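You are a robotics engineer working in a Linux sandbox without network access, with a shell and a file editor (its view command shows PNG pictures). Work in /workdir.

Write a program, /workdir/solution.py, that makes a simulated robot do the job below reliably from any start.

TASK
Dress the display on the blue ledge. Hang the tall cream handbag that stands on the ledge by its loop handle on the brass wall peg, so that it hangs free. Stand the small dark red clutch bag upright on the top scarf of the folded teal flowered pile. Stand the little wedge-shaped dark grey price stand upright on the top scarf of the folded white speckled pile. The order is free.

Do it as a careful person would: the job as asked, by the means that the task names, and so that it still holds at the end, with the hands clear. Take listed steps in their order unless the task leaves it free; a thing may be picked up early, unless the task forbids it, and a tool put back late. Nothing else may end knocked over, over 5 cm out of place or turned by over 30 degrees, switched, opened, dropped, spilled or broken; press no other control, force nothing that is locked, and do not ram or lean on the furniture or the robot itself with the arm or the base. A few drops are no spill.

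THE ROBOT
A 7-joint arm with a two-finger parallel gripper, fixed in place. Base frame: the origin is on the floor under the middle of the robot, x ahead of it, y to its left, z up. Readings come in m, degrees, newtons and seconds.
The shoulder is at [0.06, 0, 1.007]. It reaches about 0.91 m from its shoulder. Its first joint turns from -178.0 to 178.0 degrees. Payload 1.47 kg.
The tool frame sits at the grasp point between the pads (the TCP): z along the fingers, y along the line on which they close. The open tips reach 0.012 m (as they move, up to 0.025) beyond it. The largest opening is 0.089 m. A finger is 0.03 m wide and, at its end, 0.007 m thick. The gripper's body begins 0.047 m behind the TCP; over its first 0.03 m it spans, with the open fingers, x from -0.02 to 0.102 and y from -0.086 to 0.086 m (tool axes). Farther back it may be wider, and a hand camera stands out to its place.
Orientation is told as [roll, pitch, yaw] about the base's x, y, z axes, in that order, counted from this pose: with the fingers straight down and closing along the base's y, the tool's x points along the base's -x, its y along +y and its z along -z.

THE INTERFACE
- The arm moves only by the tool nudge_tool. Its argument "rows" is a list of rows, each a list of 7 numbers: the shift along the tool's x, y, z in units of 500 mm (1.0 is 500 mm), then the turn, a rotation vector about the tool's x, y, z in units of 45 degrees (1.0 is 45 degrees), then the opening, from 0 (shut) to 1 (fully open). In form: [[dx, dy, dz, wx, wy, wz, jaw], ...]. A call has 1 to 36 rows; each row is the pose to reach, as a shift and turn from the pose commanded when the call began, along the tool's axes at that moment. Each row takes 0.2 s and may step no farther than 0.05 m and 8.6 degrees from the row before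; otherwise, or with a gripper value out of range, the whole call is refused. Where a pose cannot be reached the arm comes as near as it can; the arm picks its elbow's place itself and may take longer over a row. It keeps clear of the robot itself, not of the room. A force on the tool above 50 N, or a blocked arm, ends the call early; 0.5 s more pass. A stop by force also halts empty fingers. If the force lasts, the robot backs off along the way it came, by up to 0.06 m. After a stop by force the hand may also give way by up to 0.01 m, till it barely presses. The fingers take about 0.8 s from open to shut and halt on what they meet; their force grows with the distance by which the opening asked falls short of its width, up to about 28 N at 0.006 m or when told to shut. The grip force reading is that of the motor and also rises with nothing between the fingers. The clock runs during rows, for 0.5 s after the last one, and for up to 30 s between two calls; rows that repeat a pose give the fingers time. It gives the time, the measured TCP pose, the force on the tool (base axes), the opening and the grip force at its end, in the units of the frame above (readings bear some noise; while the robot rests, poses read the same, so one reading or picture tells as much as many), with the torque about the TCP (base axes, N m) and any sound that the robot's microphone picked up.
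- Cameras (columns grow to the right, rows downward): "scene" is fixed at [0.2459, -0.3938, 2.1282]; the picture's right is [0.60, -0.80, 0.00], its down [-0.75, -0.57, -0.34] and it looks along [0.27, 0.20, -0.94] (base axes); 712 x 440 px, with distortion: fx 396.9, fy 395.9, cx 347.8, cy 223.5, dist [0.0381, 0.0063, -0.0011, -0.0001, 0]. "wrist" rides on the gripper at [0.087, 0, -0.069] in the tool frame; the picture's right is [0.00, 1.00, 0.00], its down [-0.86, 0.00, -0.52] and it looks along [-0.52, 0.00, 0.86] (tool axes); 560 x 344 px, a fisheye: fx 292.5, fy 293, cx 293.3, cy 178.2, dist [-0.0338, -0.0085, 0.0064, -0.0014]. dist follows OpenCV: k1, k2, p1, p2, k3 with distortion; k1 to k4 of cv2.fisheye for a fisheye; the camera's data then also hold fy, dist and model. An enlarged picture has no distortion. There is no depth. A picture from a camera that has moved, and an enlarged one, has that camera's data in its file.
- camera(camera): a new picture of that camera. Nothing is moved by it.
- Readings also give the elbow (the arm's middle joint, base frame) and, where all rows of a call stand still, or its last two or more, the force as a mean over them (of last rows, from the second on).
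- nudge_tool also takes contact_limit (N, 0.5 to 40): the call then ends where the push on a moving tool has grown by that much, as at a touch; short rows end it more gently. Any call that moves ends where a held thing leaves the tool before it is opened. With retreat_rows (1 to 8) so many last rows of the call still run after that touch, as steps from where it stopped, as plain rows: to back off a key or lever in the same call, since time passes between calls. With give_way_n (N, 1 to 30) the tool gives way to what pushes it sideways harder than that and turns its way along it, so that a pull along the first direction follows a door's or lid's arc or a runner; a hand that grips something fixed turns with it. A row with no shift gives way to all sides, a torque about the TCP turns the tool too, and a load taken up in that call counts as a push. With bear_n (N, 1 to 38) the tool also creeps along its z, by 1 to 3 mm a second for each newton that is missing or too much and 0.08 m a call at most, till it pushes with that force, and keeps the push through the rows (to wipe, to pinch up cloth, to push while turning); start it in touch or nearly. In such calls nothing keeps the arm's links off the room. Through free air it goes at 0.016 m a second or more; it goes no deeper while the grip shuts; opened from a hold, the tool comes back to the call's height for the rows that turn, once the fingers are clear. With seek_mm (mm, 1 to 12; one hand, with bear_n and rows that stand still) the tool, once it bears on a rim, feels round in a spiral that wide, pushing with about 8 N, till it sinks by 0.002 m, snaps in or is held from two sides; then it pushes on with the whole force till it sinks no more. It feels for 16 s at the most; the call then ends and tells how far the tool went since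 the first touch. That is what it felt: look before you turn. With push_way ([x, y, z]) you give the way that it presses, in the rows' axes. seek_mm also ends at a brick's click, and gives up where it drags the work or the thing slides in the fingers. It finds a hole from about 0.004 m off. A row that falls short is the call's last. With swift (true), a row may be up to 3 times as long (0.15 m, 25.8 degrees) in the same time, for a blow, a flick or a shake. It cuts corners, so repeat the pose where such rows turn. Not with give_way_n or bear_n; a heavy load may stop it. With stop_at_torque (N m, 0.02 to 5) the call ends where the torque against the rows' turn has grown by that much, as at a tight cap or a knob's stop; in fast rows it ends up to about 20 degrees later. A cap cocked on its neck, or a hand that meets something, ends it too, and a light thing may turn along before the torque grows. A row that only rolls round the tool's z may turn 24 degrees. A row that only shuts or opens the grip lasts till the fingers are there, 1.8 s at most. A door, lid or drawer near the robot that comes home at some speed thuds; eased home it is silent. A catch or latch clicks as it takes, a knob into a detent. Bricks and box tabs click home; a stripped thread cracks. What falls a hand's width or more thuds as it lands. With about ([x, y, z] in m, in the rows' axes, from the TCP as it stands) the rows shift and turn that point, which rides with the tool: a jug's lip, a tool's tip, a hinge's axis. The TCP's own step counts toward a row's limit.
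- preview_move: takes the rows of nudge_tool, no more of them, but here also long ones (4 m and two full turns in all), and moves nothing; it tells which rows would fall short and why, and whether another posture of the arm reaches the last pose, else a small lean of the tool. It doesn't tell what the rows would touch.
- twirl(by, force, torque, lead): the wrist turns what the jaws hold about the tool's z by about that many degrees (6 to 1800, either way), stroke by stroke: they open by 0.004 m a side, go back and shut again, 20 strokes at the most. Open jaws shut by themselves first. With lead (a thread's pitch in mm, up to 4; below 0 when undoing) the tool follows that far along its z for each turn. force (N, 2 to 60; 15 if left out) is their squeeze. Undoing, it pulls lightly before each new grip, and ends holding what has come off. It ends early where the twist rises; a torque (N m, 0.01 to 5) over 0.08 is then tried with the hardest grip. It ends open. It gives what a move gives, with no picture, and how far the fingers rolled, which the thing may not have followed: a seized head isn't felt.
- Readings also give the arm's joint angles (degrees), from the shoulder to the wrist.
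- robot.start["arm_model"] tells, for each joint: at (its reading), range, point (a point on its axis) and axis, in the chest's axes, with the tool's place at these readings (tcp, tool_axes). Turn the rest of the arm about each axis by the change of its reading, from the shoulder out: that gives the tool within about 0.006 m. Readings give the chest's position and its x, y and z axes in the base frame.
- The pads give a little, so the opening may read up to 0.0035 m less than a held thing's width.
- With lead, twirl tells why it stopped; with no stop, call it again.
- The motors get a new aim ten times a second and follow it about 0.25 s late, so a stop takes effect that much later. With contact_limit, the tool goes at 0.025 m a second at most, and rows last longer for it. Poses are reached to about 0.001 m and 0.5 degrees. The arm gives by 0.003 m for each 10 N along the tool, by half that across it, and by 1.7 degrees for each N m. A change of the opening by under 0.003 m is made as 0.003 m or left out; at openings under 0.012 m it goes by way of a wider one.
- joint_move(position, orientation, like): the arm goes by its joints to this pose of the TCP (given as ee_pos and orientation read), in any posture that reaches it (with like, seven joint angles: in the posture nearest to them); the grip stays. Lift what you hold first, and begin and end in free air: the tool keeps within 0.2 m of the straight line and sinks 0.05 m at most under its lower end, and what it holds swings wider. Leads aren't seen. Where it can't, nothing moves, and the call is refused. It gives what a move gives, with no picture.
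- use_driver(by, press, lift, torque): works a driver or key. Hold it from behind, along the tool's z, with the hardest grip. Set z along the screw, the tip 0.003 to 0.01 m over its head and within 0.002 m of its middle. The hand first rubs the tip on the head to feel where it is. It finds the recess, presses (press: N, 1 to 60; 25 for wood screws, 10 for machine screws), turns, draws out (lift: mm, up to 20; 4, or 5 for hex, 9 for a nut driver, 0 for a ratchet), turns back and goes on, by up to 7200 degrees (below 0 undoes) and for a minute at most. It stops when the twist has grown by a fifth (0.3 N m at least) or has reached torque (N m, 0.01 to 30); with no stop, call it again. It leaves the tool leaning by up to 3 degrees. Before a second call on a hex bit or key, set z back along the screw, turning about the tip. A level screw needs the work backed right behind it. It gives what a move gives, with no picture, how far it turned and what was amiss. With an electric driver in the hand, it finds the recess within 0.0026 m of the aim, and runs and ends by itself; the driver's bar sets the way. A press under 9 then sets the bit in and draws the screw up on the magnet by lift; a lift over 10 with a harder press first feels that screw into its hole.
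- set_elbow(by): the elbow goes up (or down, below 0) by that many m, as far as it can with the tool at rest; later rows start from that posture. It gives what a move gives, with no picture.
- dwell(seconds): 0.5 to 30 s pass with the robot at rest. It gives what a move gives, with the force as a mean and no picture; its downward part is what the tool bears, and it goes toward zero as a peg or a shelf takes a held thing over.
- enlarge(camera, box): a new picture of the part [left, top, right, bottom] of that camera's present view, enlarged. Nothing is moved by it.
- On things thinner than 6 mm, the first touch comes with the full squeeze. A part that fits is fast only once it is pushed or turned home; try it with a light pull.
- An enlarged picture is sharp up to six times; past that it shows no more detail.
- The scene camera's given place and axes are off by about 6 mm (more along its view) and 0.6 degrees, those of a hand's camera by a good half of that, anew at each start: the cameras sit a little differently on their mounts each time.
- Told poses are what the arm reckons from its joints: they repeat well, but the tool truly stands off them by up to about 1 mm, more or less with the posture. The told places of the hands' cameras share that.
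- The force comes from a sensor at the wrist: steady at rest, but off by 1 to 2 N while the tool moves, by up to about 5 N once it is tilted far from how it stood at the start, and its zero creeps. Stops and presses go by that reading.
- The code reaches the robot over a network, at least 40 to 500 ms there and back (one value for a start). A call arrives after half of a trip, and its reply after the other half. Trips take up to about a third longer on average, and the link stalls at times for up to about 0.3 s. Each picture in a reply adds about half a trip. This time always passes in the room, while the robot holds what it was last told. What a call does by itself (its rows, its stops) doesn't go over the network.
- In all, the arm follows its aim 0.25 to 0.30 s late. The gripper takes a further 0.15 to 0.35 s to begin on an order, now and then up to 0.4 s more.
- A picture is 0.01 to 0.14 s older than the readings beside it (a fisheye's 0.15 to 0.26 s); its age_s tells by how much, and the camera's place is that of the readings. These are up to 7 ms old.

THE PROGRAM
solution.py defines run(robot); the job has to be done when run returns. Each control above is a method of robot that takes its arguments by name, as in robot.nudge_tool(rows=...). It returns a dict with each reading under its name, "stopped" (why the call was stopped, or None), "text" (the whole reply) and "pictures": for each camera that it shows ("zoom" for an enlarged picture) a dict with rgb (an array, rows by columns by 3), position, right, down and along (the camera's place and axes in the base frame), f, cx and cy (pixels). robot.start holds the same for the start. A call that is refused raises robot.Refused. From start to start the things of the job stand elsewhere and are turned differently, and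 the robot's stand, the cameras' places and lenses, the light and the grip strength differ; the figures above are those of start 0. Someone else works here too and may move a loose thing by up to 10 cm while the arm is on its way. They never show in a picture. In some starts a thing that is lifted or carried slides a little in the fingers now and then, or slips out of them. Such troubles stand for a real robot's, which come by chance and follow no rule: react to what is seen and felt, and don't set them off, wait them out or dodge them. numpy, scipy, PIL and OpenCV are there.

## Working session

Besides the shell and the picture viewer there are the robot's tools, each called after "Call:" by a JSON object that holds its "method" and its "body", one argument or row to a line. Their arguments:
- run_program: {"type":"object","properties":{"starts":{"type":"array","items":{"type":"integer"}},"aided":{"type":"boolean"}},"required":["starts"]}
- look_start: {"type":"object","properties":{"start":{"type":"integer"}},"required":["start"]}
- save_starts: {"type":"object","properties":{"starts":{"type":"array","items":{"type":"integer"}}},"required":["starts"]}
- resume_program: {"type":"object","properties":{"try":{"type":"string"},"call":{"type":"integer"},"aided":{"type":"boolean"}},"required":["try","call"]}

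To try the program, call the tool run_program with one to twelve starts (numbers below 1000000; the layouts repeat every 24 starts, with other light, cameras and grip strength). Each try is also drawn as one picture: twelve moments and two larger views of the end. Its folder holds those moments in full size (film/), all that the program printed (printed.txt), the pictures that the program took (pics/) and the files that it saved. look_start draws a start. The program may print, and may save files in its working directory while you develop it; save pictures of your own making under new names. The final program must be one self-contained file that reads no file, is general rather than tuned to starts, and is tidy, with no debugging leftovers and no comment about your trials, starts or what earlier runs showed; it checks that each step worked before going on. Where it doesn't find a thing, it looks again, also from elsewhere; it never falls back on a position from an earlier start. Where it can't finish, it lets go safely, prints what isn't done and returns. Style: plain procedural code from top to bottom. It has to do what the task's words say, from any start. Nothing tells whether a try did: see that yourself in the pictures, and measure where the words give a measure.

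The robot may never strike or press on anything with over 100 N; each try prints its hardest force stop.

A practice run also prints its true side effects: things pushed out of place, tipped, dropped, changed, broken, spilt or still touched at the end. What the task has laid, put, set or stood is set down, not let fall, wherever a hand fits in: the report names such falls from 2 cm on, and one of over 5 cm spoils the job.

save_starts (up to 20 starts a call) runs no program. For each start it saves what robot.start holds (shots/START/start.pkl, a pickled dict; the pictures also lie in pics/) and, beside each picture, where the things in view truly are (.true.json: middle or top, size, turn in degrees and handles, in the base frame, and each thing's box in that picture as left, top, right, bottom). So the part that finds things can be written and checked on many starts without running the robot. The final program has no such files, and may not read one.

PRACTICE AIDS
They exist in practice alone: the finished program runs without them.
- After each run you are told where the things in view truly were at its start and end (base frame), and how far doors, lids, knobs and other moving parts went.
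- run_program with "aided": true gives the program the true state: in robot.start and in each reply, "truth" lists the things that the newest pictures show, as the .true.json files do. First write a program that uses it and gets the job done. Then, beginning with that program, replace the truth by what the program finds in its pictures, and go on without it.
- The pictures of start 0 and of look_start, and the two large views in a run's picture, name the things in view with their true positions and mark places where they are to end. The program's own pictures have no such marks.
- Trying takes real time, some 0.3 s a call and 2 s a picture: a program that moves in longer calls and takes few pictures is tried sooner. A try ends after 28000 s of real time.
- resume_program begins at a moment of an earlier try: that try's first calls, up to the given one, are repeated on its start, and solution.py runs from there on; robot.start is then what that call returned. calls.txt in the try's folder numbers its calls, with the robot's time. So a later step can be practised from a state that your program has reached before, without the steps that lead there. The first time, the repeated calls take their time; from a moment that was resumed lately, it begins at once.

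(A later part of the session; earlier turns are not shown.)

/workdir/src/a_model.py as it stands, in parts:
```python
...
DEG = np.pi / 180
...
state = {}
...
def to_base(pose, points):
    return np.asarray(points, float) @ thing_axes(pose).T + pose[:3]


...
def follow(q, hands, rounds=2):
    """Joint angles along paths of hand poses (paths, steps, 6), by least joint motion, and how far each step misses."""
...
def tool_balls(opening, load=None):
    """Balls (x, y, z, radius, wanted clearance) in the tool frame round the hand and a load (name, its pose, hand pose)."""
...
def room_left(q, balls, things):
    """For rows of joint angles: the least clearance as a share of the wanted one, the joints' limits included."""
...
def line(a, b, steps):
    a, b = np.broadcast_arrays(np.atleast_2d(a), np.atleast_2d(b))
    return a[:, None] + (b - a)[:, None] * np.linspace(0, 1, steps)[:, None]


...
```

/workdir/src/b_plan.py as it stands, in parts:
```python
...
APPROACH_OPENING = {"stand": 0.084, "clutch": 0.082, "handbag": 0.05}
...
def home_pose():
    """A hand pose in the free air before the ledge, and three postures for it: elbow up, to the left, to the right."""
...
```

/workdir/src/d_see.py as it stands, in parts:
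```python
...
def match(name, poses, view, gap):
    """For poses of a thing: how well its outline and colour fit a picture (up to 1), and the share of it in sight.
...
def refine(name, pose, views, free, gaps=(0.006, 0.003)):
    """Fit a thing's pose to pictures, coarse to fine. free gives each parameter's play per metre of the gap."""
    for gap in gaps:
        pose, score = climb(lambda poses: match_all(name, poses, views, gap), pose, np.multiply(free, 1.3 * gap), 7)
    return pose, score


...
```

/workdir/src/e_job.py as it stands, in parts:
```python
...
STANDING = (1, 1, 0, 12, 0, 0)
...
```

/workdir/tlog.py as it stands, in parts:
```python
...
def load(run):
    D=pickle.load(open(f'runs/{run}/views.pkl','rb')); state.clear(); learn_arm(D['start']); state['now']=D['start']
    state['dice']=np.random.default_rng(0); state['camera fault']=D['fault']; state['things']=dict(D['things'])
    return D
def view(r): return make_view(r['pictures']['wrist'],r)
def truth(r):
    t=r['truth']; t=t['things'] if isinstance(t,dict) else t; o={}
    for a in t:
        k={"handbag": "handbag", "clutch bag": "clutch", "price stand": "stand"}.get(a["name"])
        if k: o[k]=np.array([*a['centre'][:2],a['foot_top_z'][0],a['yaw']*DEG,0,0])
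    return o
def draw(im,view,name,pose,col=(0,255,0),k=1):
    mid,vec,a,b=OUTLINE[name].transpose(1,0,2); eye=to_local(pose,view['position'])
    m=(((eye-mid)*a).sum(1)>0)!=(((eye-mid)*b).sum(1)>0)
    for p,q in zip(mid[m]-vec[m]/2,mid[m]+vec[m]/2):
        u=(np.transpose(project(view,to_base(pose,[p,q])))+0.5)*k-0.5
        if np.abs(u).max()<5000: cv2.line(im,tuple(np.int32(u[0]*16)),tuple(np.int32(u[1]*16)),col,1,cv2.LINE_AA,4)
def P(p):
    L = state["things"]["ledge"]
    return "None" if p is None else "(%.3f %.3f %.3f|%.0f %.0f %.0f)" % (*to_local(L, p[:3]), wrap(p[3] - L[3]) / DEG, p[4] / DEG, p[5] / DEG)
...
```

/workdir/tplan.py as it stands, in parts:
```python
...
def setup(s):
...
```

View /workdir/start0/pics/000_scene.png

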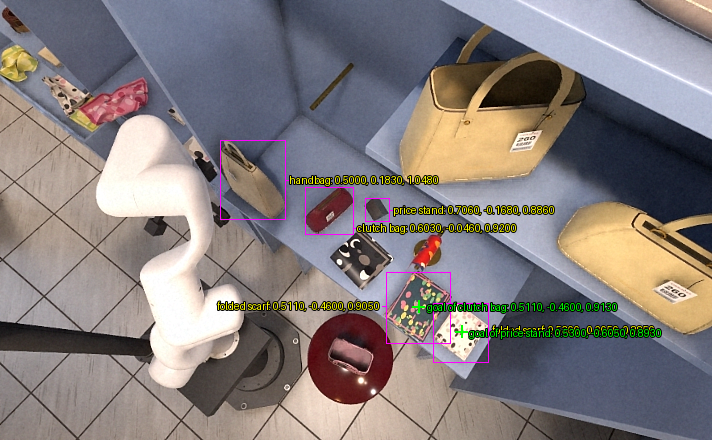

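```bash
cd /workdir && ls runs/ | tail -12; ls runs/012_start78 runs/012_start78/film; cat runs/012_start78/log.txt | cut -c1-200; sed -n 38,52p runs/012_start78/calls.txt | cut -c1-200
```

```text
010_start34
010_start35
010_start36
010_start37
011_start3
011_start48
012_start73
012_start74
012_start75
012_start76
012_start77
012_start78
runs/012_start78:
calls.txt
film
film.png
log.txt
pics
printed.txt
solution.py
views.pkl

runs/012_start78/film:
00_0s.png
01_12s.png
02_38s.png
03_50s.png
04_72s.png
05_83s.png
06_112s.png
07_129s.png
08_159s.png
09_186s.png
10_223s.png
11_245s.png
   5.1       TRUE handbag [0.083, 0.1, 0.178] 39 0
   5.1       TRUE stand [0.311, -0.209, 0.016] 64 0
   5.1       TRUE clutch [0.09, -0.115, 0.05] -169 0
  25.6 search handbag (0.080 0.110 0.000|37 0 0) 0.40 
  25.6 search clutch (0.082 -0.110 0.000|-170 0 0) 0.55 
  25.6 search stand (0.302 -0.206 0.000|64 0 0) 0.63 
  25.6 survey unseen [] stand(0.300 -0.208 0.000|64 0 0) clutch(0.080 -0.110 0.000|-170 0 0) handbag(0.077 0.107 0.000|37 0 0) [9s]
  37.8 plan stand (0.107 -0.648 0.020|37 0 0) posture 0 turn -90 lean 30 up 0.07 heading -53 cost 0.1 
  44.8     nudge (0.291 -0.202 0.107|-26 30 0) F [-0.1, -0.1, 0.3] op 0.084 
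  44.8 search stand (0.302 -0.209 0.000|63 0 0) 0.69 
  46.1     nudge (0.293 -0.202 0.108|-27 30 0) F [0.1, -0.1, 0.5] op 0.084 
  50.1     nudge (0.297 -0.205 0.029|-27 30 -0) F [-0.1, -0.3, 0.2] op 0.084 
  52.3     nudge (0.297 -0.206 0.029|-27 30 0) F [-0.2, -0.4, 0.9] op 0.066 
  52.3 pick_up stand True (0.301 -0.207 0.000|63 0 0) op 0.066 
  53.6     nudge (0.297 -0.204 0.051|-27 30 0) F [-0.1, -0.1, -0.7] op 0.066 
  53.6       TRUE stand [0.301, -0.204, 0.037] 63 1
  60.0     nudge (0.035 -0.358 0.107|-41 30 -0) F [-0.3, 0.5, -0.9] op 0.066 
  60.0       TRUE stand [0.039, -0.358, 0.094] 49 0
  65.9     nudge (0.105 -0.644 0.071|-53 30 0) F [-0.1, -0.2, -0.6] op 0.066 
  65.9       TRUE stand [0.109, -0.645, 0.058] 38 0
  65.9 carry True op 0.066 
  67.9     nudge (0.105 -0.645 0.050|-53 30 -0) F [-0.1, 0.2, 0.7] op 0.066 stopped in row 5: the force on the tool changed by as much a
  67.9       TRUE stand [0.109, -0.646, 0.036] 38 0
  67.9 lower True 
  69.6     nudge (0.105 -0.645 0.050|-53 30 0) F [0.0, -0.1, 0.3] op 0.0888 
  72.0     nudge (0.093 -0.628 0.144|-53 30 0) F [0.1, -0.1, 0.1] op 0.0888 
  72.0 make_move end 
  94.4 search handbag (0.077 0.108 0.000|37 0 0) 0.51 
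  94.4 search clutch (0.079 -0.110 0.000|-171 0 0) 0.61 
  94.4 search stand (0.107 -0.650 0.020|39 0 0) 0.71 
  94.4 survey unseen [] stand(0.108 -0.650 0.020|39 0 0) clutch(0.080 -0.110 0.000|-170 0 0) handbag(0.078 0.108 0.000|37 0 0) [6s]
 105.6 plan clutch (0.092 -0.497 0.040|2 0 0) posture 0 turn 180 lean 7 up 0.09 heading 2 cost 1.1 
 112.1     nudge (0.084 -0.109 0.162|10 7 0) F [-0.2, -0.1, 0.0] op 0.082 
 112.1 search clutch (0.078 -0.108 0.000|10 0 0) 0.38 
 113.3     nudge (0.084 -0.107 0.161|9 7 -0) F [-0.3, -0.2, -0.1] op 0.082 
 117.5     nudge (0.083 -0.108 0.071|9 7 0) F [-0.2, 0.0, 0.1] op 0.082 
 119.5     nudge (0.081 -0.108 0.073|9 7 -0) F [-0.4, 0.0, -1.3] op 0.0444 stopped in row 2: the force on the tool passed its limit at 
 119.5       TRUE clutch [0.078, -0.109, 0.053] -173 2
 119.5 pick_up clutch True (0.081 -0.108 0.000|-171 0 0) op 0.0444 
 120.8     nudge (0.085 -0.108 0.093|9 7 0) F [-0.1, -0.1, -2.1] op 0.0436 
 120.8       TRUE clutch [0.082, -0.109, 0.073] -172 2
 128.6     nudge (0.025 -0.326 0.179|-30 7 0) F [0.0, -0.1, -2.1] op 0.0436 
 128.6       TRUE clutch [0.021, -0.324, 0.159] 148 2
 135.8     nudge (0.093 -0.497 0.133|2 7 0) F [-0.2, 0.0, -2.1] op 0.0436 
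 135.8       TRUE clutch [0.09, -0.498, 0.112] -180 2
 135.8 carry True op 0.0436 
 138.1     nudge (0.094 -0.498 0.108|1 7 -0) F [-1.3, 0.9, 0.9] op 0.0436 stopped in row 5: the force on the tool changed by as much a
 138.1       TRUE clutch [0.09, -0.499, 0.089] -179 2
 138.1       TRUE fs0.170/0.90 [0.087, -0.496, 0.033] 4 0
 138.1       TRUE fs0.170/0.89 [0.094, -0.496, 0.024] -3 0
 138.1       TRUE fs0.170/0.89 [0.09, -0.496, 0.015] -2 0
 138.1 lower True 
 139.6     nudge (0.093 -0.498 0.108|2 7 -0) F [-0.1, -0.1, 0.0] op 0.072 
 139.6       TRUE fs0.170/0.90 [0.094, -0.496, 0.025] -3 0
 142.0     nudge (0.089 -0.498 0.208|2 7 -0) F [-0.3, -0.2, -0.4] op 0.072 
 142.0 make_move end 
 166.0 search handbag (0.078 0.108 0.000|37 0 0) 0.53 
 166.0 search clutch (0.089 -0.504 0.040|-180 0 0) 0.50 
 166.0 search stand (0.105 -0.648 0.020|38 0 0) 0.63 
 166.0 survey unseen [] stand(0.108 -0.649 0.020|39 0 0) clutch(0.089 -0.503 0.040|-180 0 0) handbag(0.077 0.107 0.000|37 0 0) [5s]
 176.9 plan handbag (0.325 0.016 0.073|66 0 0) posture 1 turn 28 lean 85 up 0.01 heading 66 cost 2.8 
 186.4     nudge (0.041 0.028 0.373|65 85 -0) F [-0.5, 0.0, 0.1] op 0.05 
 186.4 search handbag (0.080 0.115 0.000|36 0 0) 0.40 
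 187.8     nudge (0.039 0.036 0.374|63 85 0) F [-0.4, -0.2, -0.2] op 0.05 
 191.7     nudge (0.075 0.108 0.351|63 85 0) F [-0.2, -0.1, 0.0] op 0.05 
 193.6     nudge (0.075 0.108 0.353|63 86 -0) F [-1.0, 0.2, 3.1] op 0.008 
 193.6       TRUE handbag [0.073, 0.11, 0.178] 63 0
 193.6 pick_up handbag True (0.078 0.113 0.000|35 0 0) op 0.008 
 194.8     nudge (0.076 0.108 0.372|63 85 0) F [-0.3, -0.1, -3.1] op 0.008 
 194.8       TRUE handbag [0.073, 0.108, 0.197] 63 1
 199.4     nudge (0.227 0.010 0.450|66 85 -0) F [-0.3, -0.1, -3.3] op 0.008 
 199.4       TRUE handbag [0.227, 0.01, 0.276] 66 0
 199.4 carry True op 0.008 
 200.2     nudge (0.227 0.011 0.450|66 85 0) F [-0.3, 0.0, -3.3] op 0.008 
 204.7     nudge (0.322 0.010 0.450|66 85 -0) F [0.1, 0.2, -3.2] op 0.008 
 204.7       TRUE handbag [0.322, 0.011, 0.275] 66 0
 206.5     nudge (0.322 0.010 0.432|66 85 -0) F [-0.5, 0.2, -2.9] op 0.008 stopped in row 4: the force on the tool changed by as much a
 206.5       TRUE handbag [0.322, 0.011, 0.258] 66 0
 206.5 lower True 
 206.5 thread True 
 207.9     nudge (0.322 0.010 0.433|66 85 -0) F [-0.4, 0.0, 0.9] op 0.036 
 207.9       TRUE handbag [0.323, 0.013, 0.252] 83 0
 210.2     nudge (0.289 -0.062 0.459|66 85 -0) F [-0.3, 0.2, 0.1] op 0.036 
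 210.2       TRUE handbag [0.323, 0.014, 0.252] 89 0
 210.2 make_move end 
 235.2 search handbag (0.324 0.013 0.073|92 0 0) 0.60 
 235.2 search clutch (0.090 -0.504 0.040|-179 0 0) 0.44 
 235.2 search stand (0.106 -0.648 0.020|36 0 0) 0.63 
 235.2 survey unseen [] stand(0.108 -0.650 0.020|39 0 0) clutch(0.089 -0.503 0.040|180 0 0) handbag(0.321 0.011 0.073|92 0 0) [5s]
38 105.6 s nudge_tool
39 107.6 s joint_move
40 112.1 s nudge_tool
41 112.2 s camera
42 113.3 s nudge_tool
43 117.5 s nudge_tool
44 119.5 s nudge_tool
45 120.8 s nudge_tool
46 128.6 s nudge_tool
47 135.8 s nudge_tool
48 138.1 s nudge_tool
49 139.6 s nudge_tool
50 142.0 s nudge_tool
51 148.9 s nudge_tool
52 150.1 s joint_move
```

```bash
cd /workdir && cat > solution.py <<'EOF'
import numpy as np
def tr(r):
    t=r["truth"]; t=t["things"] if isinstance(t,dict) else t
    return [(np.round(a["centre"],4).tolist(),a["yaw"],a["tilt"]) for a in t if a["name"]=="clutch bag"]
def run(robot):
    r=robot.start
    print(r["ee_pos"],r["opening"],tr(r))
    for op in (0.07,0.064,0.058,0.054,0.05,0.046,0.042,0.038,0.034,0.0):
        r=robot.nudge_tool(rows=[[0,0,0,0,0,0,op/0.089]]*2)
        print(op,r["clock"],r["ee_pos"],r["opening"],r["grasp_force"],r["ft_force"],(r["stopped"] or "")[:40],tr(r))
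    print(r["text"])
EOF
```

```text
(no output)
```

Call:
{"method": "resume_program", "body": {
  "try": "runs/012_start78",
  "call": 43,
  "aided": true
}}

```text
start 78: the program ran to its end; ended at 134 s after 10 calls; force stops 0; side effects: bag is still touched; picture: runs/013_start78/film.png
truly, at the start (base frame, m): handbag middle [0.502, 0.143, 1.048], turned 38.0 degrees; brass scarf peg top [0.76, 0.05, 1.28], turned 0.0 degrees; price stand middle [0.724, -0.17, 0.886], turned 63.0 degrees; folded scarf middle [0.53, -0.605, 0.885], turned -2.0 degrees; clutch bag middle [0.505, -0.072, 0.92], turned -170.0 degrees; folded scarf middle [0.511, -0.46, 0.905], turned 4.0 degrees
truly, at the end (base frame, m): handbag middle [0.502, 0.143, 1.048], turned 38.0 degrees; brass scarf peg top [0.76, 0.05, 1.28], turned 0.0 degrees; price stand middle [0.532, -0.61, 0.906], turned 38.0 degrees; folded scarf middle [0.53, -0.605, 0.885], turned -2.0 degrees; clutch bag middle [0.503, -0.072, 0.922], turned -172.0 degrees; folded scarf middle [0.511, -0.46, 0.905], turned 4.0 degrees; silk scarf middle [0.54, -0.238, 0.873], its own corners [[0.597, -0.316, 0.87], [0.6, -0.315, 0.87], [0.596, -0.31, 0.871], [0.593, -0.31, 0.871]], 30% lying open; silk scarf middle [0.598, -0.389, 1.039], its own corners [[0.545, -0.408, 0.956], [0.645, -0.406, 0.954], [0.651, -0.37, 0.958], [0.551, -0.372, 0.957]], 14% lying open; scarf stand middle [0.632, -0.39, 0.998], turned 0.0 degrees; folded scarf middle [0.518, -0.46, 0.895], turned -3.0 degrees; folded scarf middle [0.514, -0.46, 0.885], turned -2.0 degrees; folded scarf middle [0.512, -0.46, 0.875], turned -3.0 degrees
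[0.507, -0.0713, 0.9415] 0.082 [([0.505, -0.072, 0.92], -170.0, 0)]
0.07 119.0 [0.507, -0.0713, 0.9414] 0.07 0.1 [-0.2, 0.0, 0.0]  [([0.505, -0.072, 0.92], -170.0, 0)]
0.064 120.2 [0.507, -0.0713, 0.9414] 0.064 0.1 [-0.2, -0.1, 0.0]  [([0.505, -0.072, 0.92], -170.0, 0)]
0.058 121.7 [0.5071, -0.0713, 0.9417] 0.0584 1.8 [0.1, 0.0, 0.7]  [([0.505, -0.073, 0.92], -171.0, 0)]
0.054 123.1 [0.5073, -0.0711, 0.9424] 0.0548 3.7 [0.4, 0.2, 2.3]  [([0.505, -0.073, 0.92], -171.0, 1)]
0.05 124.7 [0.5072, -0.0714, 0.9405] 0.0532 8.9 [0.5, -0.1, 0.1]  [([0.504, -0.073, 0.921], -172.0, 1)]
0.046 127.5 [0.5071, -0.0714, 0.9421] 0.0496 9.7 [-0.2, -0.1, -0.1]  [([0.503, -0.073, 0.923], -172.0, 1)]
0.042 129.5 [0.5072, -0.0714, 0.9417] 0.0468 14.1 [-0.2, 0.0, 0.0]  [([0.503, -0.073, 0.922], -172.0, 2)]
0.038 131.5 [0.5076, -0.0719, 0.9419] 0.0456 19.0 [0.1, 0.1, -0.8]  [([0.503, -0.073, 0.923], -172.0, 2)]
0.034 133.1 [0.5078, -0.071, 0.9414] 0.044 24.0 [-0.2, 0.0, 0.0]  [([0.503, -0.072, 0.922], -172.0, 2)]
0.0 134.2 [0.5078, -0.071, 0.9414] 0.044 23.5 [-0.2, 0.0, 0.0]  [([0.503, -0.072, 0.922], -172.0, 2)]
clock: 134.2
ee_pos: [0.5078, -0.071, 0.9414]
orientation: [-0.3, 6.8, -170.7]
ft_force: [-0.2, 0.0, 0.0]
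mean force: [-0.2, -0.06, 0.04]
moment: [0.0, -0.05, -0.01]
opening: 0.044
grasp_force: 23.5
joint angles: [-10.4, -5.8, 0.4, 129.5, 3.3, 50.0, -21.3]
elbow: [0.0831, -0.0039, 1.3043]
joints allow a turn about the tool's z of: [200.0, -150.0]
chest position: [-0.0, -0.0001, 1.007]
chest axes: [[1.0, 0.0, 0.0], [0.0, 1.0, 0.0], [0.0, 0.0, 1.0]]
```

```bash
cd /workdir && cat > solution.py <<'EOF'
import numpy as np
def tr(r):
    t=r["truth"]; t=t["things"] if isinstance(t,dict) else t
    return [(np.round(a["centre"],4).tolist(),a["yaw"],a["tilt"]) for a in t if a["name"]=="clutch bag"]
def run(robot):
    r=robot.start
    def go(rows):
        r=robot.nudge_tool(rows=rows)
        print(r["clock"],r["ee_pos"],r["opening"],r["grasp_force"],r["ft_force"],(r["stopped"] or "")[:40],tr(r))
    go([[0,0,0,0,0,0,0.062/0.089]])
    ops=np.linspace(0.056,0.02,10)
    go([[0,0,-0.005*(k+1)/10/0.5,0,0,0,op/0.089] for k,op in enumerate(ops)])
    go([[0,0,0,0,0,0,0]]*2)
    go([[0,0,-0.01*k,0,0,0,0] for k in range(1,5)])
EOF
```

```text
(no output)
```

Call:
{"method": "resume_program", "body": {
  "try": "runs/012_start78",
  "call": 43,
  "aided": true
}}

```text
start 78: the program ran to its end; ended at 124 s after 4 calls; force stops 1, the hardest at 50 N; side effects: bag is still touched; picture: runs/014_start78/film.png
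truly, at the start (base frame, m): handbag middle [0.502, 0.143, 1.048], turned 38.0 degrees; brass scarf peg top [0.76, 0.05, 1.28], turned 0.0 degrees; price stand middle [0.724, -0.17, 0.886], turned 63.0 degrees; folded scarf middle [0.53, -0.605, 0.885], turned -2.0 degrees; clutch bag middle [0.505, -0.072, 0.92], turned -170.0 degrees; folded scarf middle [0.511, -0.46, 0.905], turned 4.0 degrees
truly, at the end (base frame, m): handbag middle [0.502, 0.143, 1.048], turned 38.0 degrees; brass scarf peg top [0.76, 0.05, 1.28], turned 0.0 degrees; price stand middle [0.532, -0.61, 0.906], turned 38.0 degrees; folded scarf middle [0.53, -0.605, 0.885], turned -2.0 degrees; clutch bag middle [0.501, -0.074, 0.942], turned -172.0 degrees; folded scarf middle [0.511, -0.46, 0.905], turned 4.0 degrees; silk scarf middle [0.54, -0.238, 0.873], its own corners [[0.597, -0.316, 0.87], [0.6, -0.315, 0.87], [0.596, -0.31, 0.871], [0.593, -0.31, 0.871]], 30% lying open; silk scarf middle [0.598, -0.389, 1.039], its own corners [[0.545, -0.408, 0.956], [0.645, -0.406, 0.954], [0.651, -0.37, 0.958], [0.551, -0.372, 0.957]], 14% lying open; scarf stand middle [0.632, -0.39, 0.998], turned 0.0 degrees; folded scarf middle [0.518, -0.46, 0.895], turned -3.0 degrees; folded scarf middle [0.514, -0.46, 0.885], turned -2.0 degrees; folded scarf middle [0.512, -0.46, 0.875], turned -3.0 degrees
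119.0 [0.507, -0.0713, 0.9414] 0.062 0.3 [-0.2, 0.2, -0.1]  [([0.505, -0.072, 0.92], -171.0, 0)]
121.5 [0.5068, -0.0717, 0.9433] 0.0468 20.1 [-0.6, 0.8, -0.3] stopped in row 5: the force on the tool  [([0.503, -0.073, 0.921], -172.0, 1)]
122.8 [0.5068, -0.0718, 0.9435] 0.044 22.3 [-0.1, -0.1, -2.1]  [([0.503, -0.073, 0.922], -172.0, 2)]
124.2 [0.5047, -0.0719, 0.9633] 0.0432 25.8 [-0.3, 0.0, -2.1]  [([0.501, -0.074, 0.942], -172.0, 2)]
```

```bash
cd /workdir && cat > solution.py <<'EOF'
import numpy as np
def tr(r):
    t=r["truth"]; t=t["things"] if isinstance(t,dict) else t
    return [(np.round(a["centre"],4).tolist(),a["yaw"],a["tilt"]) for a in t if a["name"]=="clutch bag"]
def run(robot):
    r=robot.start
    def go(rows):
        r=robot.nudge_tool(rows=rows)
        print(r["clock"],r["ee_pos"],r["opening"],r["grasp_force"],r["ft_force"],(r["stopped"] or "")[:40],tr(r))
        return r
    op=0.066
    while r["grasp_force"]<6:
        r=go([[0,0,0,0,0,0,op/0.089]]); op-=0.005
    op+=0.005
    go([[0,0,-0.006/0.5,0,0,0,op/0.089]])
    go([[0,0,0,0,0,0,0]]*2)
    go([[0,0,-0.01*k,0,0,0,0] for k in range(1,5)])
EOF
```

```text
(no output)
```

Call:
{"method": "resume_program", "body": {
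  "try": "runs/012_start78",
  "call": 43,
  "aided": true
}}

```text
start 78: the program ran to its end; ended at 127 s after 7 calls; force stops 0; side effects: bag is still touched; picture: runs/015_start78/film.png
truly, at the start (base frame, m): handbag middle [0.502, 0.143, 1.048], turned 38.0 degrees; brass scarf peg top [0.76, 0.05, 1.28], turned 0.0 degrees; price stand middle [0.724, -0.17, 0.886], turned 63.0 degrees; folded scarf middle [0.53, -0.605, 0.885], turned -2.0 degrees; clutch bag middle [0.505, -0.072, 0.92], turned -170.0 degrees; folded scarf middle [0.511, -0.46, 0.905], turned 4.0 degrees
truly, at the end (base frame, m): handbag middle [0.502, 0.143, 1.048], turned 38.0 degrees; brass scarf peg top [0.76, 0.05, 1.28], turned 0.0 degrees; price stand middle [0.532, -0.61, 0.906], turned 38.0 degrees; folded scarf middle [0.53, -0.605, 0.885], turned -2.0 degrees; clutch bag middle [0.501, -0.074, 0.943], turned -172.0 degrees; folded scarf middle [0.511, -0.46, 0.905], turned 4.0 degrees; silk scarf middle [0.54, -0.238, 0.873], its own corners [[0.597, -0.316, 0.87], [0.6, -0.315, 0.87], [0.596, -0.31, 0.871], [0.593, -0.31, 0.871]], 30% lying open; silk scarf middle [0.598, -0.389, 1.039], its own corners [[0.545, -0.408, 0.956], [0.645, -0.406, 0.954], [0.651, -0.37, 0.958], [0.551, -0.372, 0.957]], 14% lying open; scarf stand middle [0.632, -0.39, 0.998], turned 0.0 degrees; folded scarf middle [0.518, -0.46, 0.895], turned -3.0 degrees; folded scarf middle [0.514, -0.46, 0.885], turned -2.0 degrees; folded scarf middle [0.512, -0.46, 0.875], turned -3.0 degrees
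119.0 [0.507, -0.0713, 0.9414] 0.066 0.1 [-0.2, 0.0, 0.0]  [([0.505, -0.072, 0.92], -170.0, 0)]
120.0 [0.507, -0.0711, 0.9415] 0.0612 0.8 [-0.2, 0.6, 0.2]  [([0.505, -0.073, 0.92], -171.0, 0)]
121.3 [0.5072, -0.0712, 0.942] 0.0572 3.2 [0.3, 0.0, 1.1]  [([0.505, -0.073, 0.92], -171.0, 1)]
122.5 [0.5071, -0.0717, 0.9414] 0.0544 9.5 [0.7, -1.3, 0.2]  [([0.504, -0.073, 0.921], -173.0, 0)]
123.5 [0.5061, -0.0713, 0.947] 0.0528 4.4 [-0.1, -0.2, -1.6]  [([0.503, -0.073, 0.926], -172.0, 4)]
125.5 [0.5063, -0.0712, 0.9472] 0.0432 23.9 [0.1, 0.0, -0.8]  [([0.503, -0.073, 0.924], -172.0, 3)]
127.0 [0.504, -0.072, 0.9671] 0.0432 24.0 [-0.2, -0.1, -2.1]  [([0.501, -0.074, 0.943], -172.0, 3)]
```

```bash
cd /workdir && export OMP_NUM_THREADS=1 && cat > t1.py <<'EOF'
from tlog import *
ims=[]
for run,want in (('012_start74','handbag'),('012_start75','handbag'),('012_start78','handbag'),('012_start77','handbag'),('012_start73','stand'),('012_start78','clutch')):
    D=load(run)
    for r in D['views']:
        T=truth(r)
        if want in T and abs(r['opening']-APPROACH_OPENING[want])<0.0008:
            v=view(r); im=cv2.cvtColor(v['rgb'],cv2.COLOR_RGB2BGR).copy()
            draw(im,v,want,r['things'][want]); ims.append(im)
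            print(run,want,P(T[want]),P(r['things'][want]),match(want,r['things'][want][None],v,0.003)); break
cv2.imwrite('v/a.png',np.vstack([np.hstack(ims[i:i+2]) for i in (0,2,4)]))
EOF
python3 t1.py
```

```text
012_start74 handbag (0.101 0.055 0.000|-30 0 0) (0.102 0.055 0.000|-32 0 0) (array([0.078]), array([0.279]))
012_start75 handbag (0.075 0.092 0.000|60 0 0) (0.073 0.089 0.000|60 0 0) (array([0.219]), array([0.661]))
012_start78 handbag (0.077 0.107 0.000|38 0 0) (0.077 0.107 0.000|37 0 0) (array([0.365]), array([0.693]))
012_start77 handbag (0.133 0.133 0.000|96 0 0) (0.133 0.134 0.000|98 0 0) (array([0.353]), array([0.716]))
012_start73 stand (0.273 -0.241 0.000|120 0 0) (0.272 -0.242 0.000|120 0 0) (array([0.665]), array([1.]))
012_start78 clutch (0.081 -0.108 0.000|-170 0 0) (0.080 -0.110 0.000|-170 0 0) (array([0.356]), array([1.]))
```

View /workdir/v/a.png

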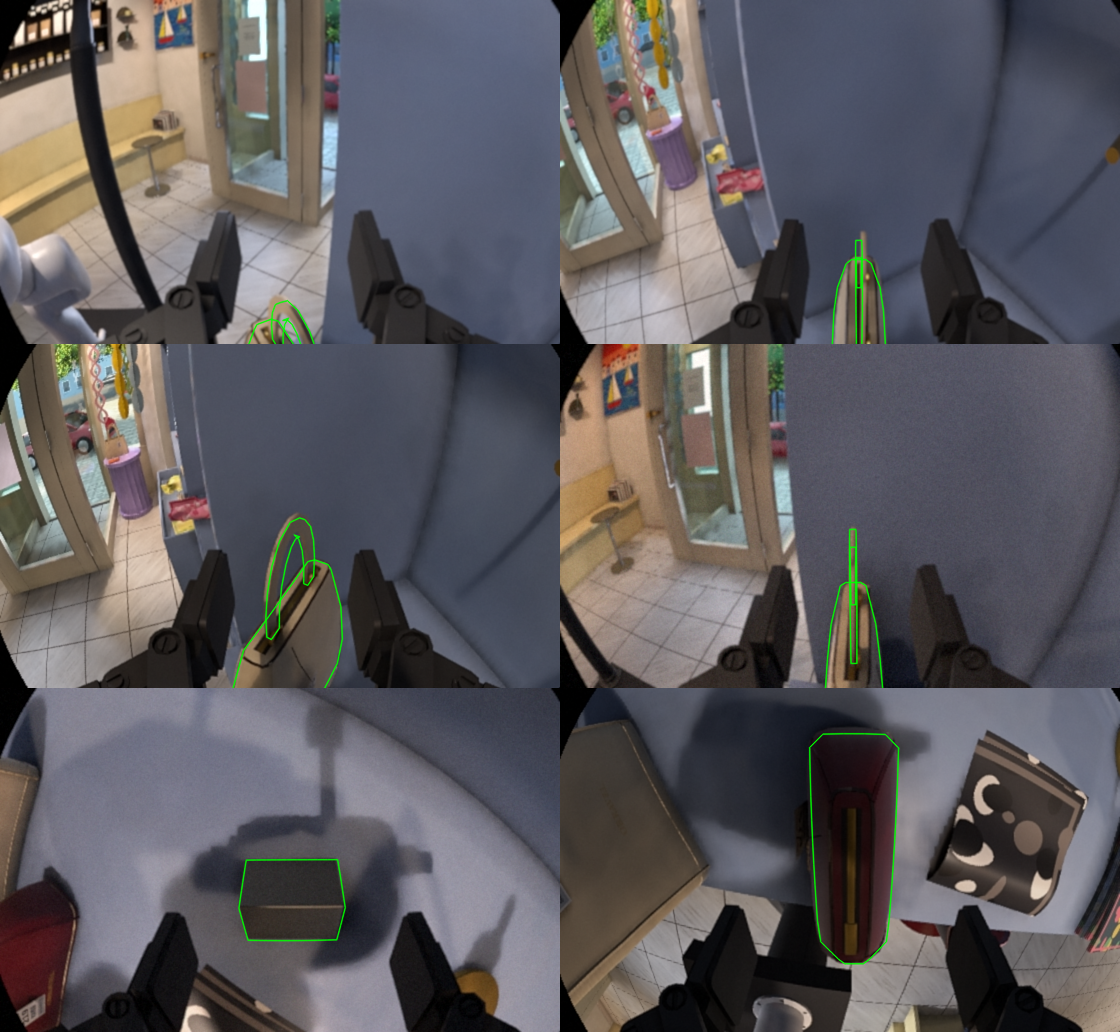

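```bash
cd /workdir && for r in 011_start3 011_start48 012_start75; do echo == $r; grep -v -E "search|plan " runs/$r/log.txt | grep -B3 -A4 -E "left the tool|thud|sound" | cut -c1-150 | head -48; done
```

```text
== 011_start3
== 011_start48
  53.0 pick_up stand True (0.285 -0.220 0.000|66 0 0) op 0.0661 
  54.2     nudge (0.282 -0.218 0.050|-24 22 0) F [0.6, -0.4, -1.4] op 0.0661 
  54.2       TRUE stand [0.286, -0.218, 0.038] 66 0
  57.7     nudge (0.201 -0.244 0.097|-14 22 0) F [0.4, -0.2, -0.2] op 0.0284 stopped in row 13: the held thing left the tool; the command
  57.7       TRUE stand [0.234, -0.237, 0.016] 72 0
  58.7     nudge (0.201 -0.244 0.097|-14 22 0) F [0.1, -0.1, -0.2] op 0.0 
  58.7 carry False op 0.0 
  59.8     nudge (0.201 -0.244 0.098|-14 22 0) F [0.2, -0.1, -0.2] op 0.0 
--
 105.6 pick_up stand True (0.234 -0.237 0.000|72 0 0) op 0.0661 
 106.8     nudge (0.231 -0.236 0.050|-18 22 0) F [0.5, -0.1, -1.4] op 0.0661 
 106.8       TRUE stand [0.235, -0.236, 0.037] 72 0
 109.9     nudge (0.185 -0.218 0.079|-24 22 0) F [0.4, -0.1, -0.4] op 0.0 stopped in row 10: the held thing left the tool; the command
 109.9       TRUE stand [0.213, -0.22, 0.016] 67 0
 110.9     nudge (0.186 -0.218 0.079|-24 22 0) F [0.6, -0.3, -0.5] op 0.0 
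 110.9 carry False op 0.0 
 112.0     nudge (0.186 -0.218 0.079|-24 22 0) F [0.6, -0.2, -0.3] op 0.0 
== 012_start75
  64.1     nudge (0.349 -0.245 0.029|-22 40 0) F [0.2, -0.4, -0.1] op 0.084 
  66.4     nudge (0.348 -0.246 0.029|-22 40 0) F [-0.2, 0.1, 0.2] op 0.066 
  66.4 pick_up stand True (0.354 -0.248 0.000|68 0 0) op 0.066 
  68.7     nudge (0.348 -0.246 0.052|-22 40 -0) F [-0.3, 1.1, 1.2] op 0.0135 stopped in row 3: the held thing left the tool; the commande
  68.7       TRUE stand [0.356, -0.273, 0.016] -109 0
  69.8     nudge (0.348 -0.245 0.051|-21 40 -0) F [-0.1, -0.2, -0.1] op 0.0 
  69.8       TRUE stand [0.354, -0.28, 0.016] -108 0
  72.3     nudge (0.324 -0.236 0.141|-21 40 -0) F [-0.2, 0.2, 0.1] op 0.0 
--
 122.9 pick_up stand True (0.354 -0.281 0.000|72 0 0) op 0.066 
 124.2     nudge (0.348 -0.279 0.053|-18 40 -0) F [-2.2, 1.6, 3.8] op 0.0611 
 124.2       TRUE stand [0.354, -0.283, 0.016] -108 0
 125.1     nudge (0.348 -0.279 0.051|-18 40 0) F [0.2, 0.4, 0.8] op 0.0208 stopped in row 1: the held thing left the tool; the commande
 125.1       TRUE stand [0.358, -0.303, 0.016] -107 0
 126.2     nudge (0.348 -0.279 0.051|-18 40 0) F [0.2, -0.1, 0.0] op 0.0 
 126.2 carry False op 0.0 
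 127.3     nudge (0.348 -0.279 0.051|-18 40 0) F [0.0, 0.2, 0.3] op 0.0 
```

```bash
cd /workdir && ls runs/011_start3; cut -c1-150 runs/011_start3/printed.txt | grep -v -E "search|plan " | head -70
```

```text
calls.txt
film
film.png
log.txt
pics
printed.txt
solution.py
views.pkl
Not done: stand, clutch, handbag
```

```bash
cd /workdir && cut -c1-140 runs/011_start3/log.txt | grep -v -E "search|plan " | sed -n 1,62p
```

```text
   5.0       TRUE handbag [0.074, 0.098, 0.178] 59 0
   5.0       TRUE stand [0.348, -0.244, 0.016] -113 0
   5.0       TRUE clutch [0.179, -0.13, 0.05] -9 0
  29.8 survey unseen [] stand(0.354 -0.263 0.000|68 0 0) clutch(0.184 -0.150 0.000|172 0 0) handbag(0.076 0.076 0.000|60 0 0) [6s]
  48.5     nudge (0.315 -0.249 0.098|-22 38 0) F [0.1, -0.4, 0.0] op 0.0888 
  50.2     nudge (0.312 -0.245 0.096|-22 38 0) F [0.2, -0.5, 0.0] op 0.0888 
  54.1     nudge (0.348 -0.259 0.029|-22 38 0) F [0.0, -0.5, -0.1] op 0.0888 
  56.5     nudge (0.348 -0.259 0.029|-22 38 0) F [0.4, -0.4, 0.2] op 0.066 
  56.5 pick_up stand True (0.353 -0.261 0.000|68 0 0) op 0.066 
  58.0     nudge (0.348 -0.259 0.050|-22 38 0) F [-0.1, -0.4, -0.8] op 0.066 
  58.0       TRUE stand [0.354, -0.262, 0.037] -111 0
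  64.4     nudge (0.054 -0.361 0.136|-41 38 -0) F [0.3, 0.1, -1.2] op 0.066 
  64.4       TRUE stand [0.058, -0.366, 0.123] -131 0
  70.5     nudge (0.105 -0.657 0.072|-53 38 0) F [-0.2, -0.5, -0.8] op 0.066 
  70.5       TRUE stand [0.109, -0.662, 0.055] -142 0
  70.5 carry True op 0.066 
  72.7     nudge (0.106 -0.657 0.053|-53 38 0) F [0.0, -0.5, 0.0] op 0.066 stopped in row 4: the force on the tool changed by as much a
  72.7       TRUE stand [0.109, -0.663, 0.036] -142 0
  72.7 lower True 
  74.6     nudge (0.106 -0.657 0.053|-53 38 0) F [-0.1, -0.2, -0.3] op 0.0888 
  77.2     nudge (0.090 -0.638 0.145|-53 38 0) F [0.1, -0.5, -0.1] op 0.0888 
  77.2 move_to_goal end 
 105.1 survey unseen [] stand(0.134 -0.242 0.004|-5 0 0) clutch(0.183 -0.150 0.000|-8 0 0) handbag(0.076 0.077 0.000|60 0 0) [4s]
 120.5     nudge (0.135 -0.235 0.112|-95 22 0) F [-0.3, -0.3, 0.2] op 0.0888 
 120.5 pick_up stand False (0.073 -0.274 0.004|81 0 0) op 0.0888 
 120.5 move_to_goal end 
 147.0 survey unseen [] stand(0.134 -0.243 0.004|0 0 0) clutch(0.184 -0.150 0.000|-8 0 0) handbag(0.076 0.077 0.000|60 0 0) [6s]
 165.0     nudge (0.134 -0.236 0.112|-90 22 0) F [-0.1, -0.1, 0.0] op 0.0888 
 165.0 pick_up stand False (0.072 -0.278 0.004|81 0 0) op 0.0888 
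 165.0 move_to_goal end 
 189.7 survey unseen [] stand(0.133 -0.242 0.004|-2 0 0) clutch(0.183 -0.150 0.000|172 0 0) handbag(0.076 0.077 0.000|60 0 0) [6s]
 209.0     nudge (0.132 -0.236 0.111|-92 22 -0) F [0.1, -0.4, 0.1] op 0.0888 
 209.0 pick_up stand False (0.072 -0.276 0.004|81 0 0) op 0.0888 
 209.0 move_to_goal end 
 234.8 survey unseen [] stand(0.134 -0.242 0.004|-2 0 0) clutch(0.183 -0.150 0.000|-8 0 0) handbag(0.076 0.077 0.000|60 0 0) [6s]
 253.6     nudge (0.133 -0.234 0.111|-91 22 -0) F [0.4, -0.3, -0.3] op 0.0888 
 253.6 pick_up stand False (0.072 -0.275 0.004|81 0 0) op 0.0888 
 253.6 move_to_goal end 
 278.0 survey unseen [] stand(0.134 -0.243 0.004|1 0 0) clutch(0.183 -0.150 0.000|-8 0 0) handbag(0.076 0.076 0.000|60 0 0) [4s]
 294.3     nudge (0.134 -0.233 0.112|-89 22 0) F [-0.2, -0.3, -0.3] op 0.0888 
 294.3 pick_up stand False (0.165 -0.254 0.004|82 0 0) op 0.0888 
 294.3 move_to_goal end 
 318.5 survey unseen [] stand(0.156 -0.311 0.004|79 0 0) clutch(0.183 -0.150 0.000|-9 0 0) handbag(0.076 0.077 0.000|60 0 0) [5s]
 333.1     nudge (0.145 -0.310 0.111|-11 30 0) F [0.5, -0.3, -0.2] op 0.0888 
 335.0     nudge (0.147 -0.309 0.112|-9 30 0) F [0.3, -0.3, -0.6] op 0.0888 
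 339.0     nudge (0.152 -0.310 0.033|-9 30 0) F [0.3, -0.3, -0.5] op 0.0888 
 341.3     nudge (0.152 -0.310 0.033|-9 30 -0) F [0.2, -0.5, -0.4] op 0.0 
 343.5     nudge (0.152 -0.310 0.033|-9 30 -0) F [0.5, -0.4, -0.4] op 0.0888 
 345.8     nudge (0.148 -0.308 0.112|-8 30 0) F [0.4, -0.6, -0.5] op 0.0888 
 345.8 pick_up stand False (0.157 -0.310 0.004|81 0 0) op 0.0888 
 345.8 move_to_goal end 
 371.8 survey unseen [] stand(0.156 -0.312 0.004|78 0 0) clutch(0.184 -0.150 0.000|-9 0 0) handbag(0.076 0.078 0.000|60 0 0) [4s]
 387.5     nudge (0.144 -0.312 0.112|-12 30 0) F [0.1, -0.5, -0.5] op 0.0888 
 389.4     nudge (0.145 -0.320 0.111|-15 30 -0) F [0.0, -0.4, -0.4] op 0.0888 
 393.4     nudge (0.149 -0.321 0.033|-15 30 -0) F [0.4, -0.4, -0.2] op 0.0888 
 395.6     nudge (0.149 -0.321 0.033|-15 30 -0) F [0.3, -0.4, -0.4] op 0.0 
 397.9     nudge (0.149 -0.321 0.033|-15 30 -0) F [0.0, -0.6, -0.5] op 0.0888 
 400.2     nudge (0.144 -0.321 0.112|-15 30 0) F [0.4, -0.2, -1.1] op 0.0888 
 400.2 pick_up stand False (0.154 -0.323 0.004|75 0 0) op 0.0888 
 400.2 move_to_goal end 
 427.5 survey unseen [] stand(0.134 -0.243 0.004|-1 0 0) clutch(0.183 -0.150 0.000|-9 0 0) handbag(0.076 0.077 0.000|60 0 0) [4s]
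 443.9     nudge (0.134 -0.236 0.111|-91 22 -0) F [0.6, -0.4, -0.6] op 0.0888 
```

```bash
cd /workdir && export OMP_NUM_THREADS=1 && cat tplan.py && cat > t1.py <<'EOF'
from tlog import *
for run in ['012_start%d'%k for k in range(73,79)]+['011_start48']:
    D=load(run); done=set()
    for r in D['views']:
        T=truth(r)
        for want in T:
            if abs(r['opening']-APPROACH_OPENING[want])<0.0008 and (want,round(r['things'][want][0],2)) not in done:
                done.add((want,round(r['things'][want][0],2)))
                state['things']=r['things']; v=view(r); p=r['things'][want]
                q,s=refine(want,p,[v],STANDING,(0.004,)); sh=match(want,p[None],v,0.004)[1][0]
                fs=[]
                for k in range(12):
                    a=k*np.pi/6; d=0.03+0.02*(k%3)
                    fs.append(refine(want,p+[d*np.cos(a),d*np.sin(a),0,0,0,0],[v],STANDING,(0.004,))[1])
                print(run,want,'prior err %.3f'%np.linalg.norm(p[:2]-T[want][:2]),'new err %.3f'%np.linalg.norm(q[:2]-T[want][:2]),'fit %.2f share %.2f'%(s,sh),'false',np.round(np.sort(fs)[-3:],2))
EOF
python3 t1.py
```

```text
from tlog import *
def setup(s):
    d,t=lib.load(s%24); T={k:np.r_[v,0,0] for k,v in lib.truth_of(t).items()}; state.clear(); learn_arm(d); state['now']=d
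    state['dice']=np.random.default_rng(0)
    L=T['ledge']; T['peg']=np.r_[to_base(L,[0.257,0,0.408]),L[3:]]; T['rack']=np.r_[to_base(L,[0.26,-0.439,0]),L[3:]]; T['robot']=np.zeros(6)
    T['dark scarf']=np.r_[to_base(L,[0.111,-0.28,0]),L[3:]-[9*DEG,0,0]]; T['teal'][:3]=to_base(T['teal'],[0.005,0.003,0])
    state['things']=T
    if s<24: return ''
    rng=np.random.default_rng(s); n=['stand','clutch','handbag'][(s//24)%3]
    for _ in range(1000):
        a=rng.uniform(0,2*np.pi); p=T[n]+np.r_[rng.uniform(0.04,0.1)*np.array([np.cos(a),np.sin(a)]),0,rng.uniform(-0.3,0.3),0,0]
        b=np.reshape(BOXES[n][0],(3,2)); pts=grid(p,np.linspace(*b[0],9),np.linspace(*b[1],5),[0.003]); l=to_local(L,pts)
        if l[:,0].min()<0.005 or l[:,0].max()>0.415 or l[:,1].max()>0.222: continue
        if any((np.abs(to_local(T[o],pts)[:,:2])<np.array(BOXES[o][0][1:4:2])+0.01).all(1).any() for o in('stand','clutch','handbag','rack','teal','dark scarf') if o!=n): continue
        T[n]=p; return n+P(p)
if __name__=='__main__':
  for s in map(int,sys.argv[1:]):
    m=setup(s); state['home']=home_pose(); todo=['stand','clutch','handbag']; out=[]
    t0=time.time()
    for _ in range(7):
        p=todo and next_move(todo)
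        if not p: break
        n=p['name']; state['things'][n]=goal_pose(n,p['goal']); c=p['choice']
        if in_place(n): todo.remove(n)
        out.append('%s%s p%d %d/%d c%.1f'%(n[:2],'' if in_place(n) else ' ASIDE'+P(state['things'][n]),p['posture'],round(c[0]/DEG),round(c[1]/DEG),p['cost']))
    print(s,'FAIL %s'%todo if todo else 'ok',m,'%.0fs'%(time.time()-t0),' | '.join(out),flush=True)
012_start73 stand prior err 0.001 new err 0.002 fit 0.56 share 1.00 false [0.33 0.34 0.55]
012_start74 stand prior err 0.001 new err 0.003 fit 0.74 share 1.00 false [0.34 0.34 0.53]
012_start74 stand prior err 0.001 new err 0.002 fit 0.72 share 1.00 false [0.41 0.62 0.71]
012_start74 clutch prior err 0.001 new err 0.005 fit 0.55 share 1.00 false [0.38 0.53 0.55]
012_start74 handbag prior err 0.002 new err 0.006 fit 0.06 share 0.28 false [0.05 0.13 0.13]
012_start75 stand prior err 0.002 new err 0.004 fit 0.71 share 1.00 false [0.34 0.43 0.5 ]
012_start75 stand prior err 0.002 new err 0.005 fit 0.69 share 1.00 false [0.43 0.52 0.67]
012_start75 clutch prior err 0.002 new err 0.005 fit 0.48 share 1.00 false [0.35 0.47 0.48]
012_start75 handbag prior err 0.004 new err 0.005 fit 0.35 share 0.66 false [0.29 0.32 0.33]
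012_start76 stand prior err 0.001 new err 0.003 fit 0.61 share 1.00 false [0.31 0.33 0.58]
012_start76 clutch prior err 0.001 new err 0.003 fit 0.56 share 0.97 false [0.16 0.39 0.4 ]
012_start76 handbag prior err 0.002 new err 0.004 fit 0.36 share 0.64 false [0.21 0.21 0.26]
012_start77 stand prior err 0.002 new err 0.003 fit 0.61 share 1.00 false [0.34 0.34 0.57]
012_start77 clutch prior err 0.003 new err 0.004 fit 0.37 share 1.00 false [0.25 0.28 0.33]
012_start77 handbag prior err 0.002 new err 0.010 fit 0.36 share 0.72 false [0.32 0.33 0.35]
012_start78 stand prior err 0.002 new err 0.005 fit 0.70 share 1.00 false [0.37 0.39 0.69]
012_start78 clutch prior err 0.001 new err 0.003 fit 0.38 share 0.99 false [0.25 0.25 0.36]
012_start78 handbag prior err 0.000 new err 0.005 fit 0.42 share 0.67 false [0.17 0.18 0.42]
```

```bash
cd /workdir && export OMP_NUM_THREADS=1 && cat > t1.py <<'EOF'
from tlog import *
def loc(n,p,v):
    J=p+state['dice'].uniform(-0.005,0.005,(60,6))*STANDING; J[0]=p
    f,s=match(n,J,v,0.004); return f.max(),s[0]
for run in ['012_start%d'%k for k in range(73,79)]+['011_start48']:
    D=load(run); done=set()
    for r in D['views']:
        T=truth(r)
        for want in T:
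            if abs(r['opening']-APPROACH_OPENING[want])<0.0008 and (want,round(r['things'][want][0],2)) not in done:
                done.add((want,round(r['things'][want][0],2)))
                state['things']=r['things']; v=view(r); p=r['things'][want]
                s,sh=loc(want,p,v); fs=[]
                for k in range(36):
                    a=k*np.pi/18; d=0.03+0.025*(k%3)
                    fs.append(loc(want,p+[d*np.cos(a),d*np.sin(a),0,0,0,0],v)[0])
                print(run,want,'fit %.2f share %.2f'%(s,sh),'false',np.round(np.sort(fs)[[-18,-6,-3,-1]],2))
EOF
python3 t1.py | sort -k2,2; cat > t2.py <<'EOF'
from tplan import *
S=[(0.0, -0.44, 0.4, -30, 42), (0.03, -0.2, 0.42, -5, 48), (-0.02, -0.22, 0.42, 30, 85), (-0.08, -0.02, 0.45, 5, 80),(0.02, 0.0, 0.48, 5, 75),(0.04, 0.02, 0.48, 5, 72),(0.03, 0.0, 0.5, 10, 68),(-0.06, -0.06, 0.46, 15, 48),(-0.02, -0.06, 0.47, 15, 45)]
R=[]
for s in range(24):
    setup(s); h,Q=home_pose(); L=state['things']['ledge']; row=[]
    for x,y,z,hd,ln in S:
        hand=np.r_[to_base(L,[x,y,z]),L[3]+hd*DEG,ln*DEG,0]
        H=hand+state['dice'].uniform(-0.015,0.015,(20,6))*[1,1,0.5,4,4,0]
        q=follow(Q[0],line(h,H,16))[0][:,-1]
        row.append(np.percentile(room_left(q,tool_balls(0.089),state['things']),10))
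    R.append(row)
R=np.array(R); print(R.min(0)); print(np.median(R,0)); print((R<0.35).sum(0))
EOF
python3 t2.py
```

```text
012_start74 clutch fit 0.68 share 1.00 false [0.07 0.27 0.34 0.38]
012_start75 clutch fit 0.58 share 1.00 false [0.05 0.15 0.22 0.36]
012_start76 clutch fit 0.68 share 0.97 false [0.04 0.14 0.29 0.49]
012_start77 clutch fit 0.46 share 1.00 false [0.07 0.2  0.28 0.34]
012_start78 clutch fit 0.47 share 0.99 false [0.04 0.15 0.23 0.29]
012_start74 handbag fit 0.10 share 0.28 false [0.02 0.16 0.21 0.51]
012_start75 handbag fit 0.40 share 0.66 false [0.01 0.15 0.29 0.3 ]
012_start76 handbag fit 0.43 share 0.64 false [0.03 0.19 0.27 0.39]
012_start77 handbag fit 0.43 share 0.72 false [0.01 0.08 0.31 0.35]
012_start78 handbag fit 0.55 share 0.67 false [0.05 0.15 0.17 0.28]
012_start73 stand fit 0.68 share 1.00 false [0.21 0.35 0.41 0.42]
012_start74 stand fit 0.89 share 1.00 false [0.21 0.3  0.34 0.39]
012_start74 stand fit 0.92 share 1.00 false [0.17 0.26 0.32 0.34]
012_start75 stand fit 0.86 share 1.00 false [0.23 0.32 0.4  0.49]
012_start75 stand fit 0.89 share 1.00 false [0.23 0.34 0.38 0.41]
012_start76 stand fit 0.75 share 1.00 false [0.2  0.29 0.37 0.39]
012_start77 stand fit 0.76 share 1.00 false [0.15 0.21 0.26 0.34]
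012_start78 stand fit 0.87 share 1.00 false [0.17 0.3  0.35 0.44]
[1.875 1.024 0.764 0.26  0.826 0.383 1.082 1.141 1.236]
[2.507 1.379 1.001 0.279 0.955 0.918 1.362 1.269 1.379]
[ 0  0  0 20  0  0  0  0  0]
```

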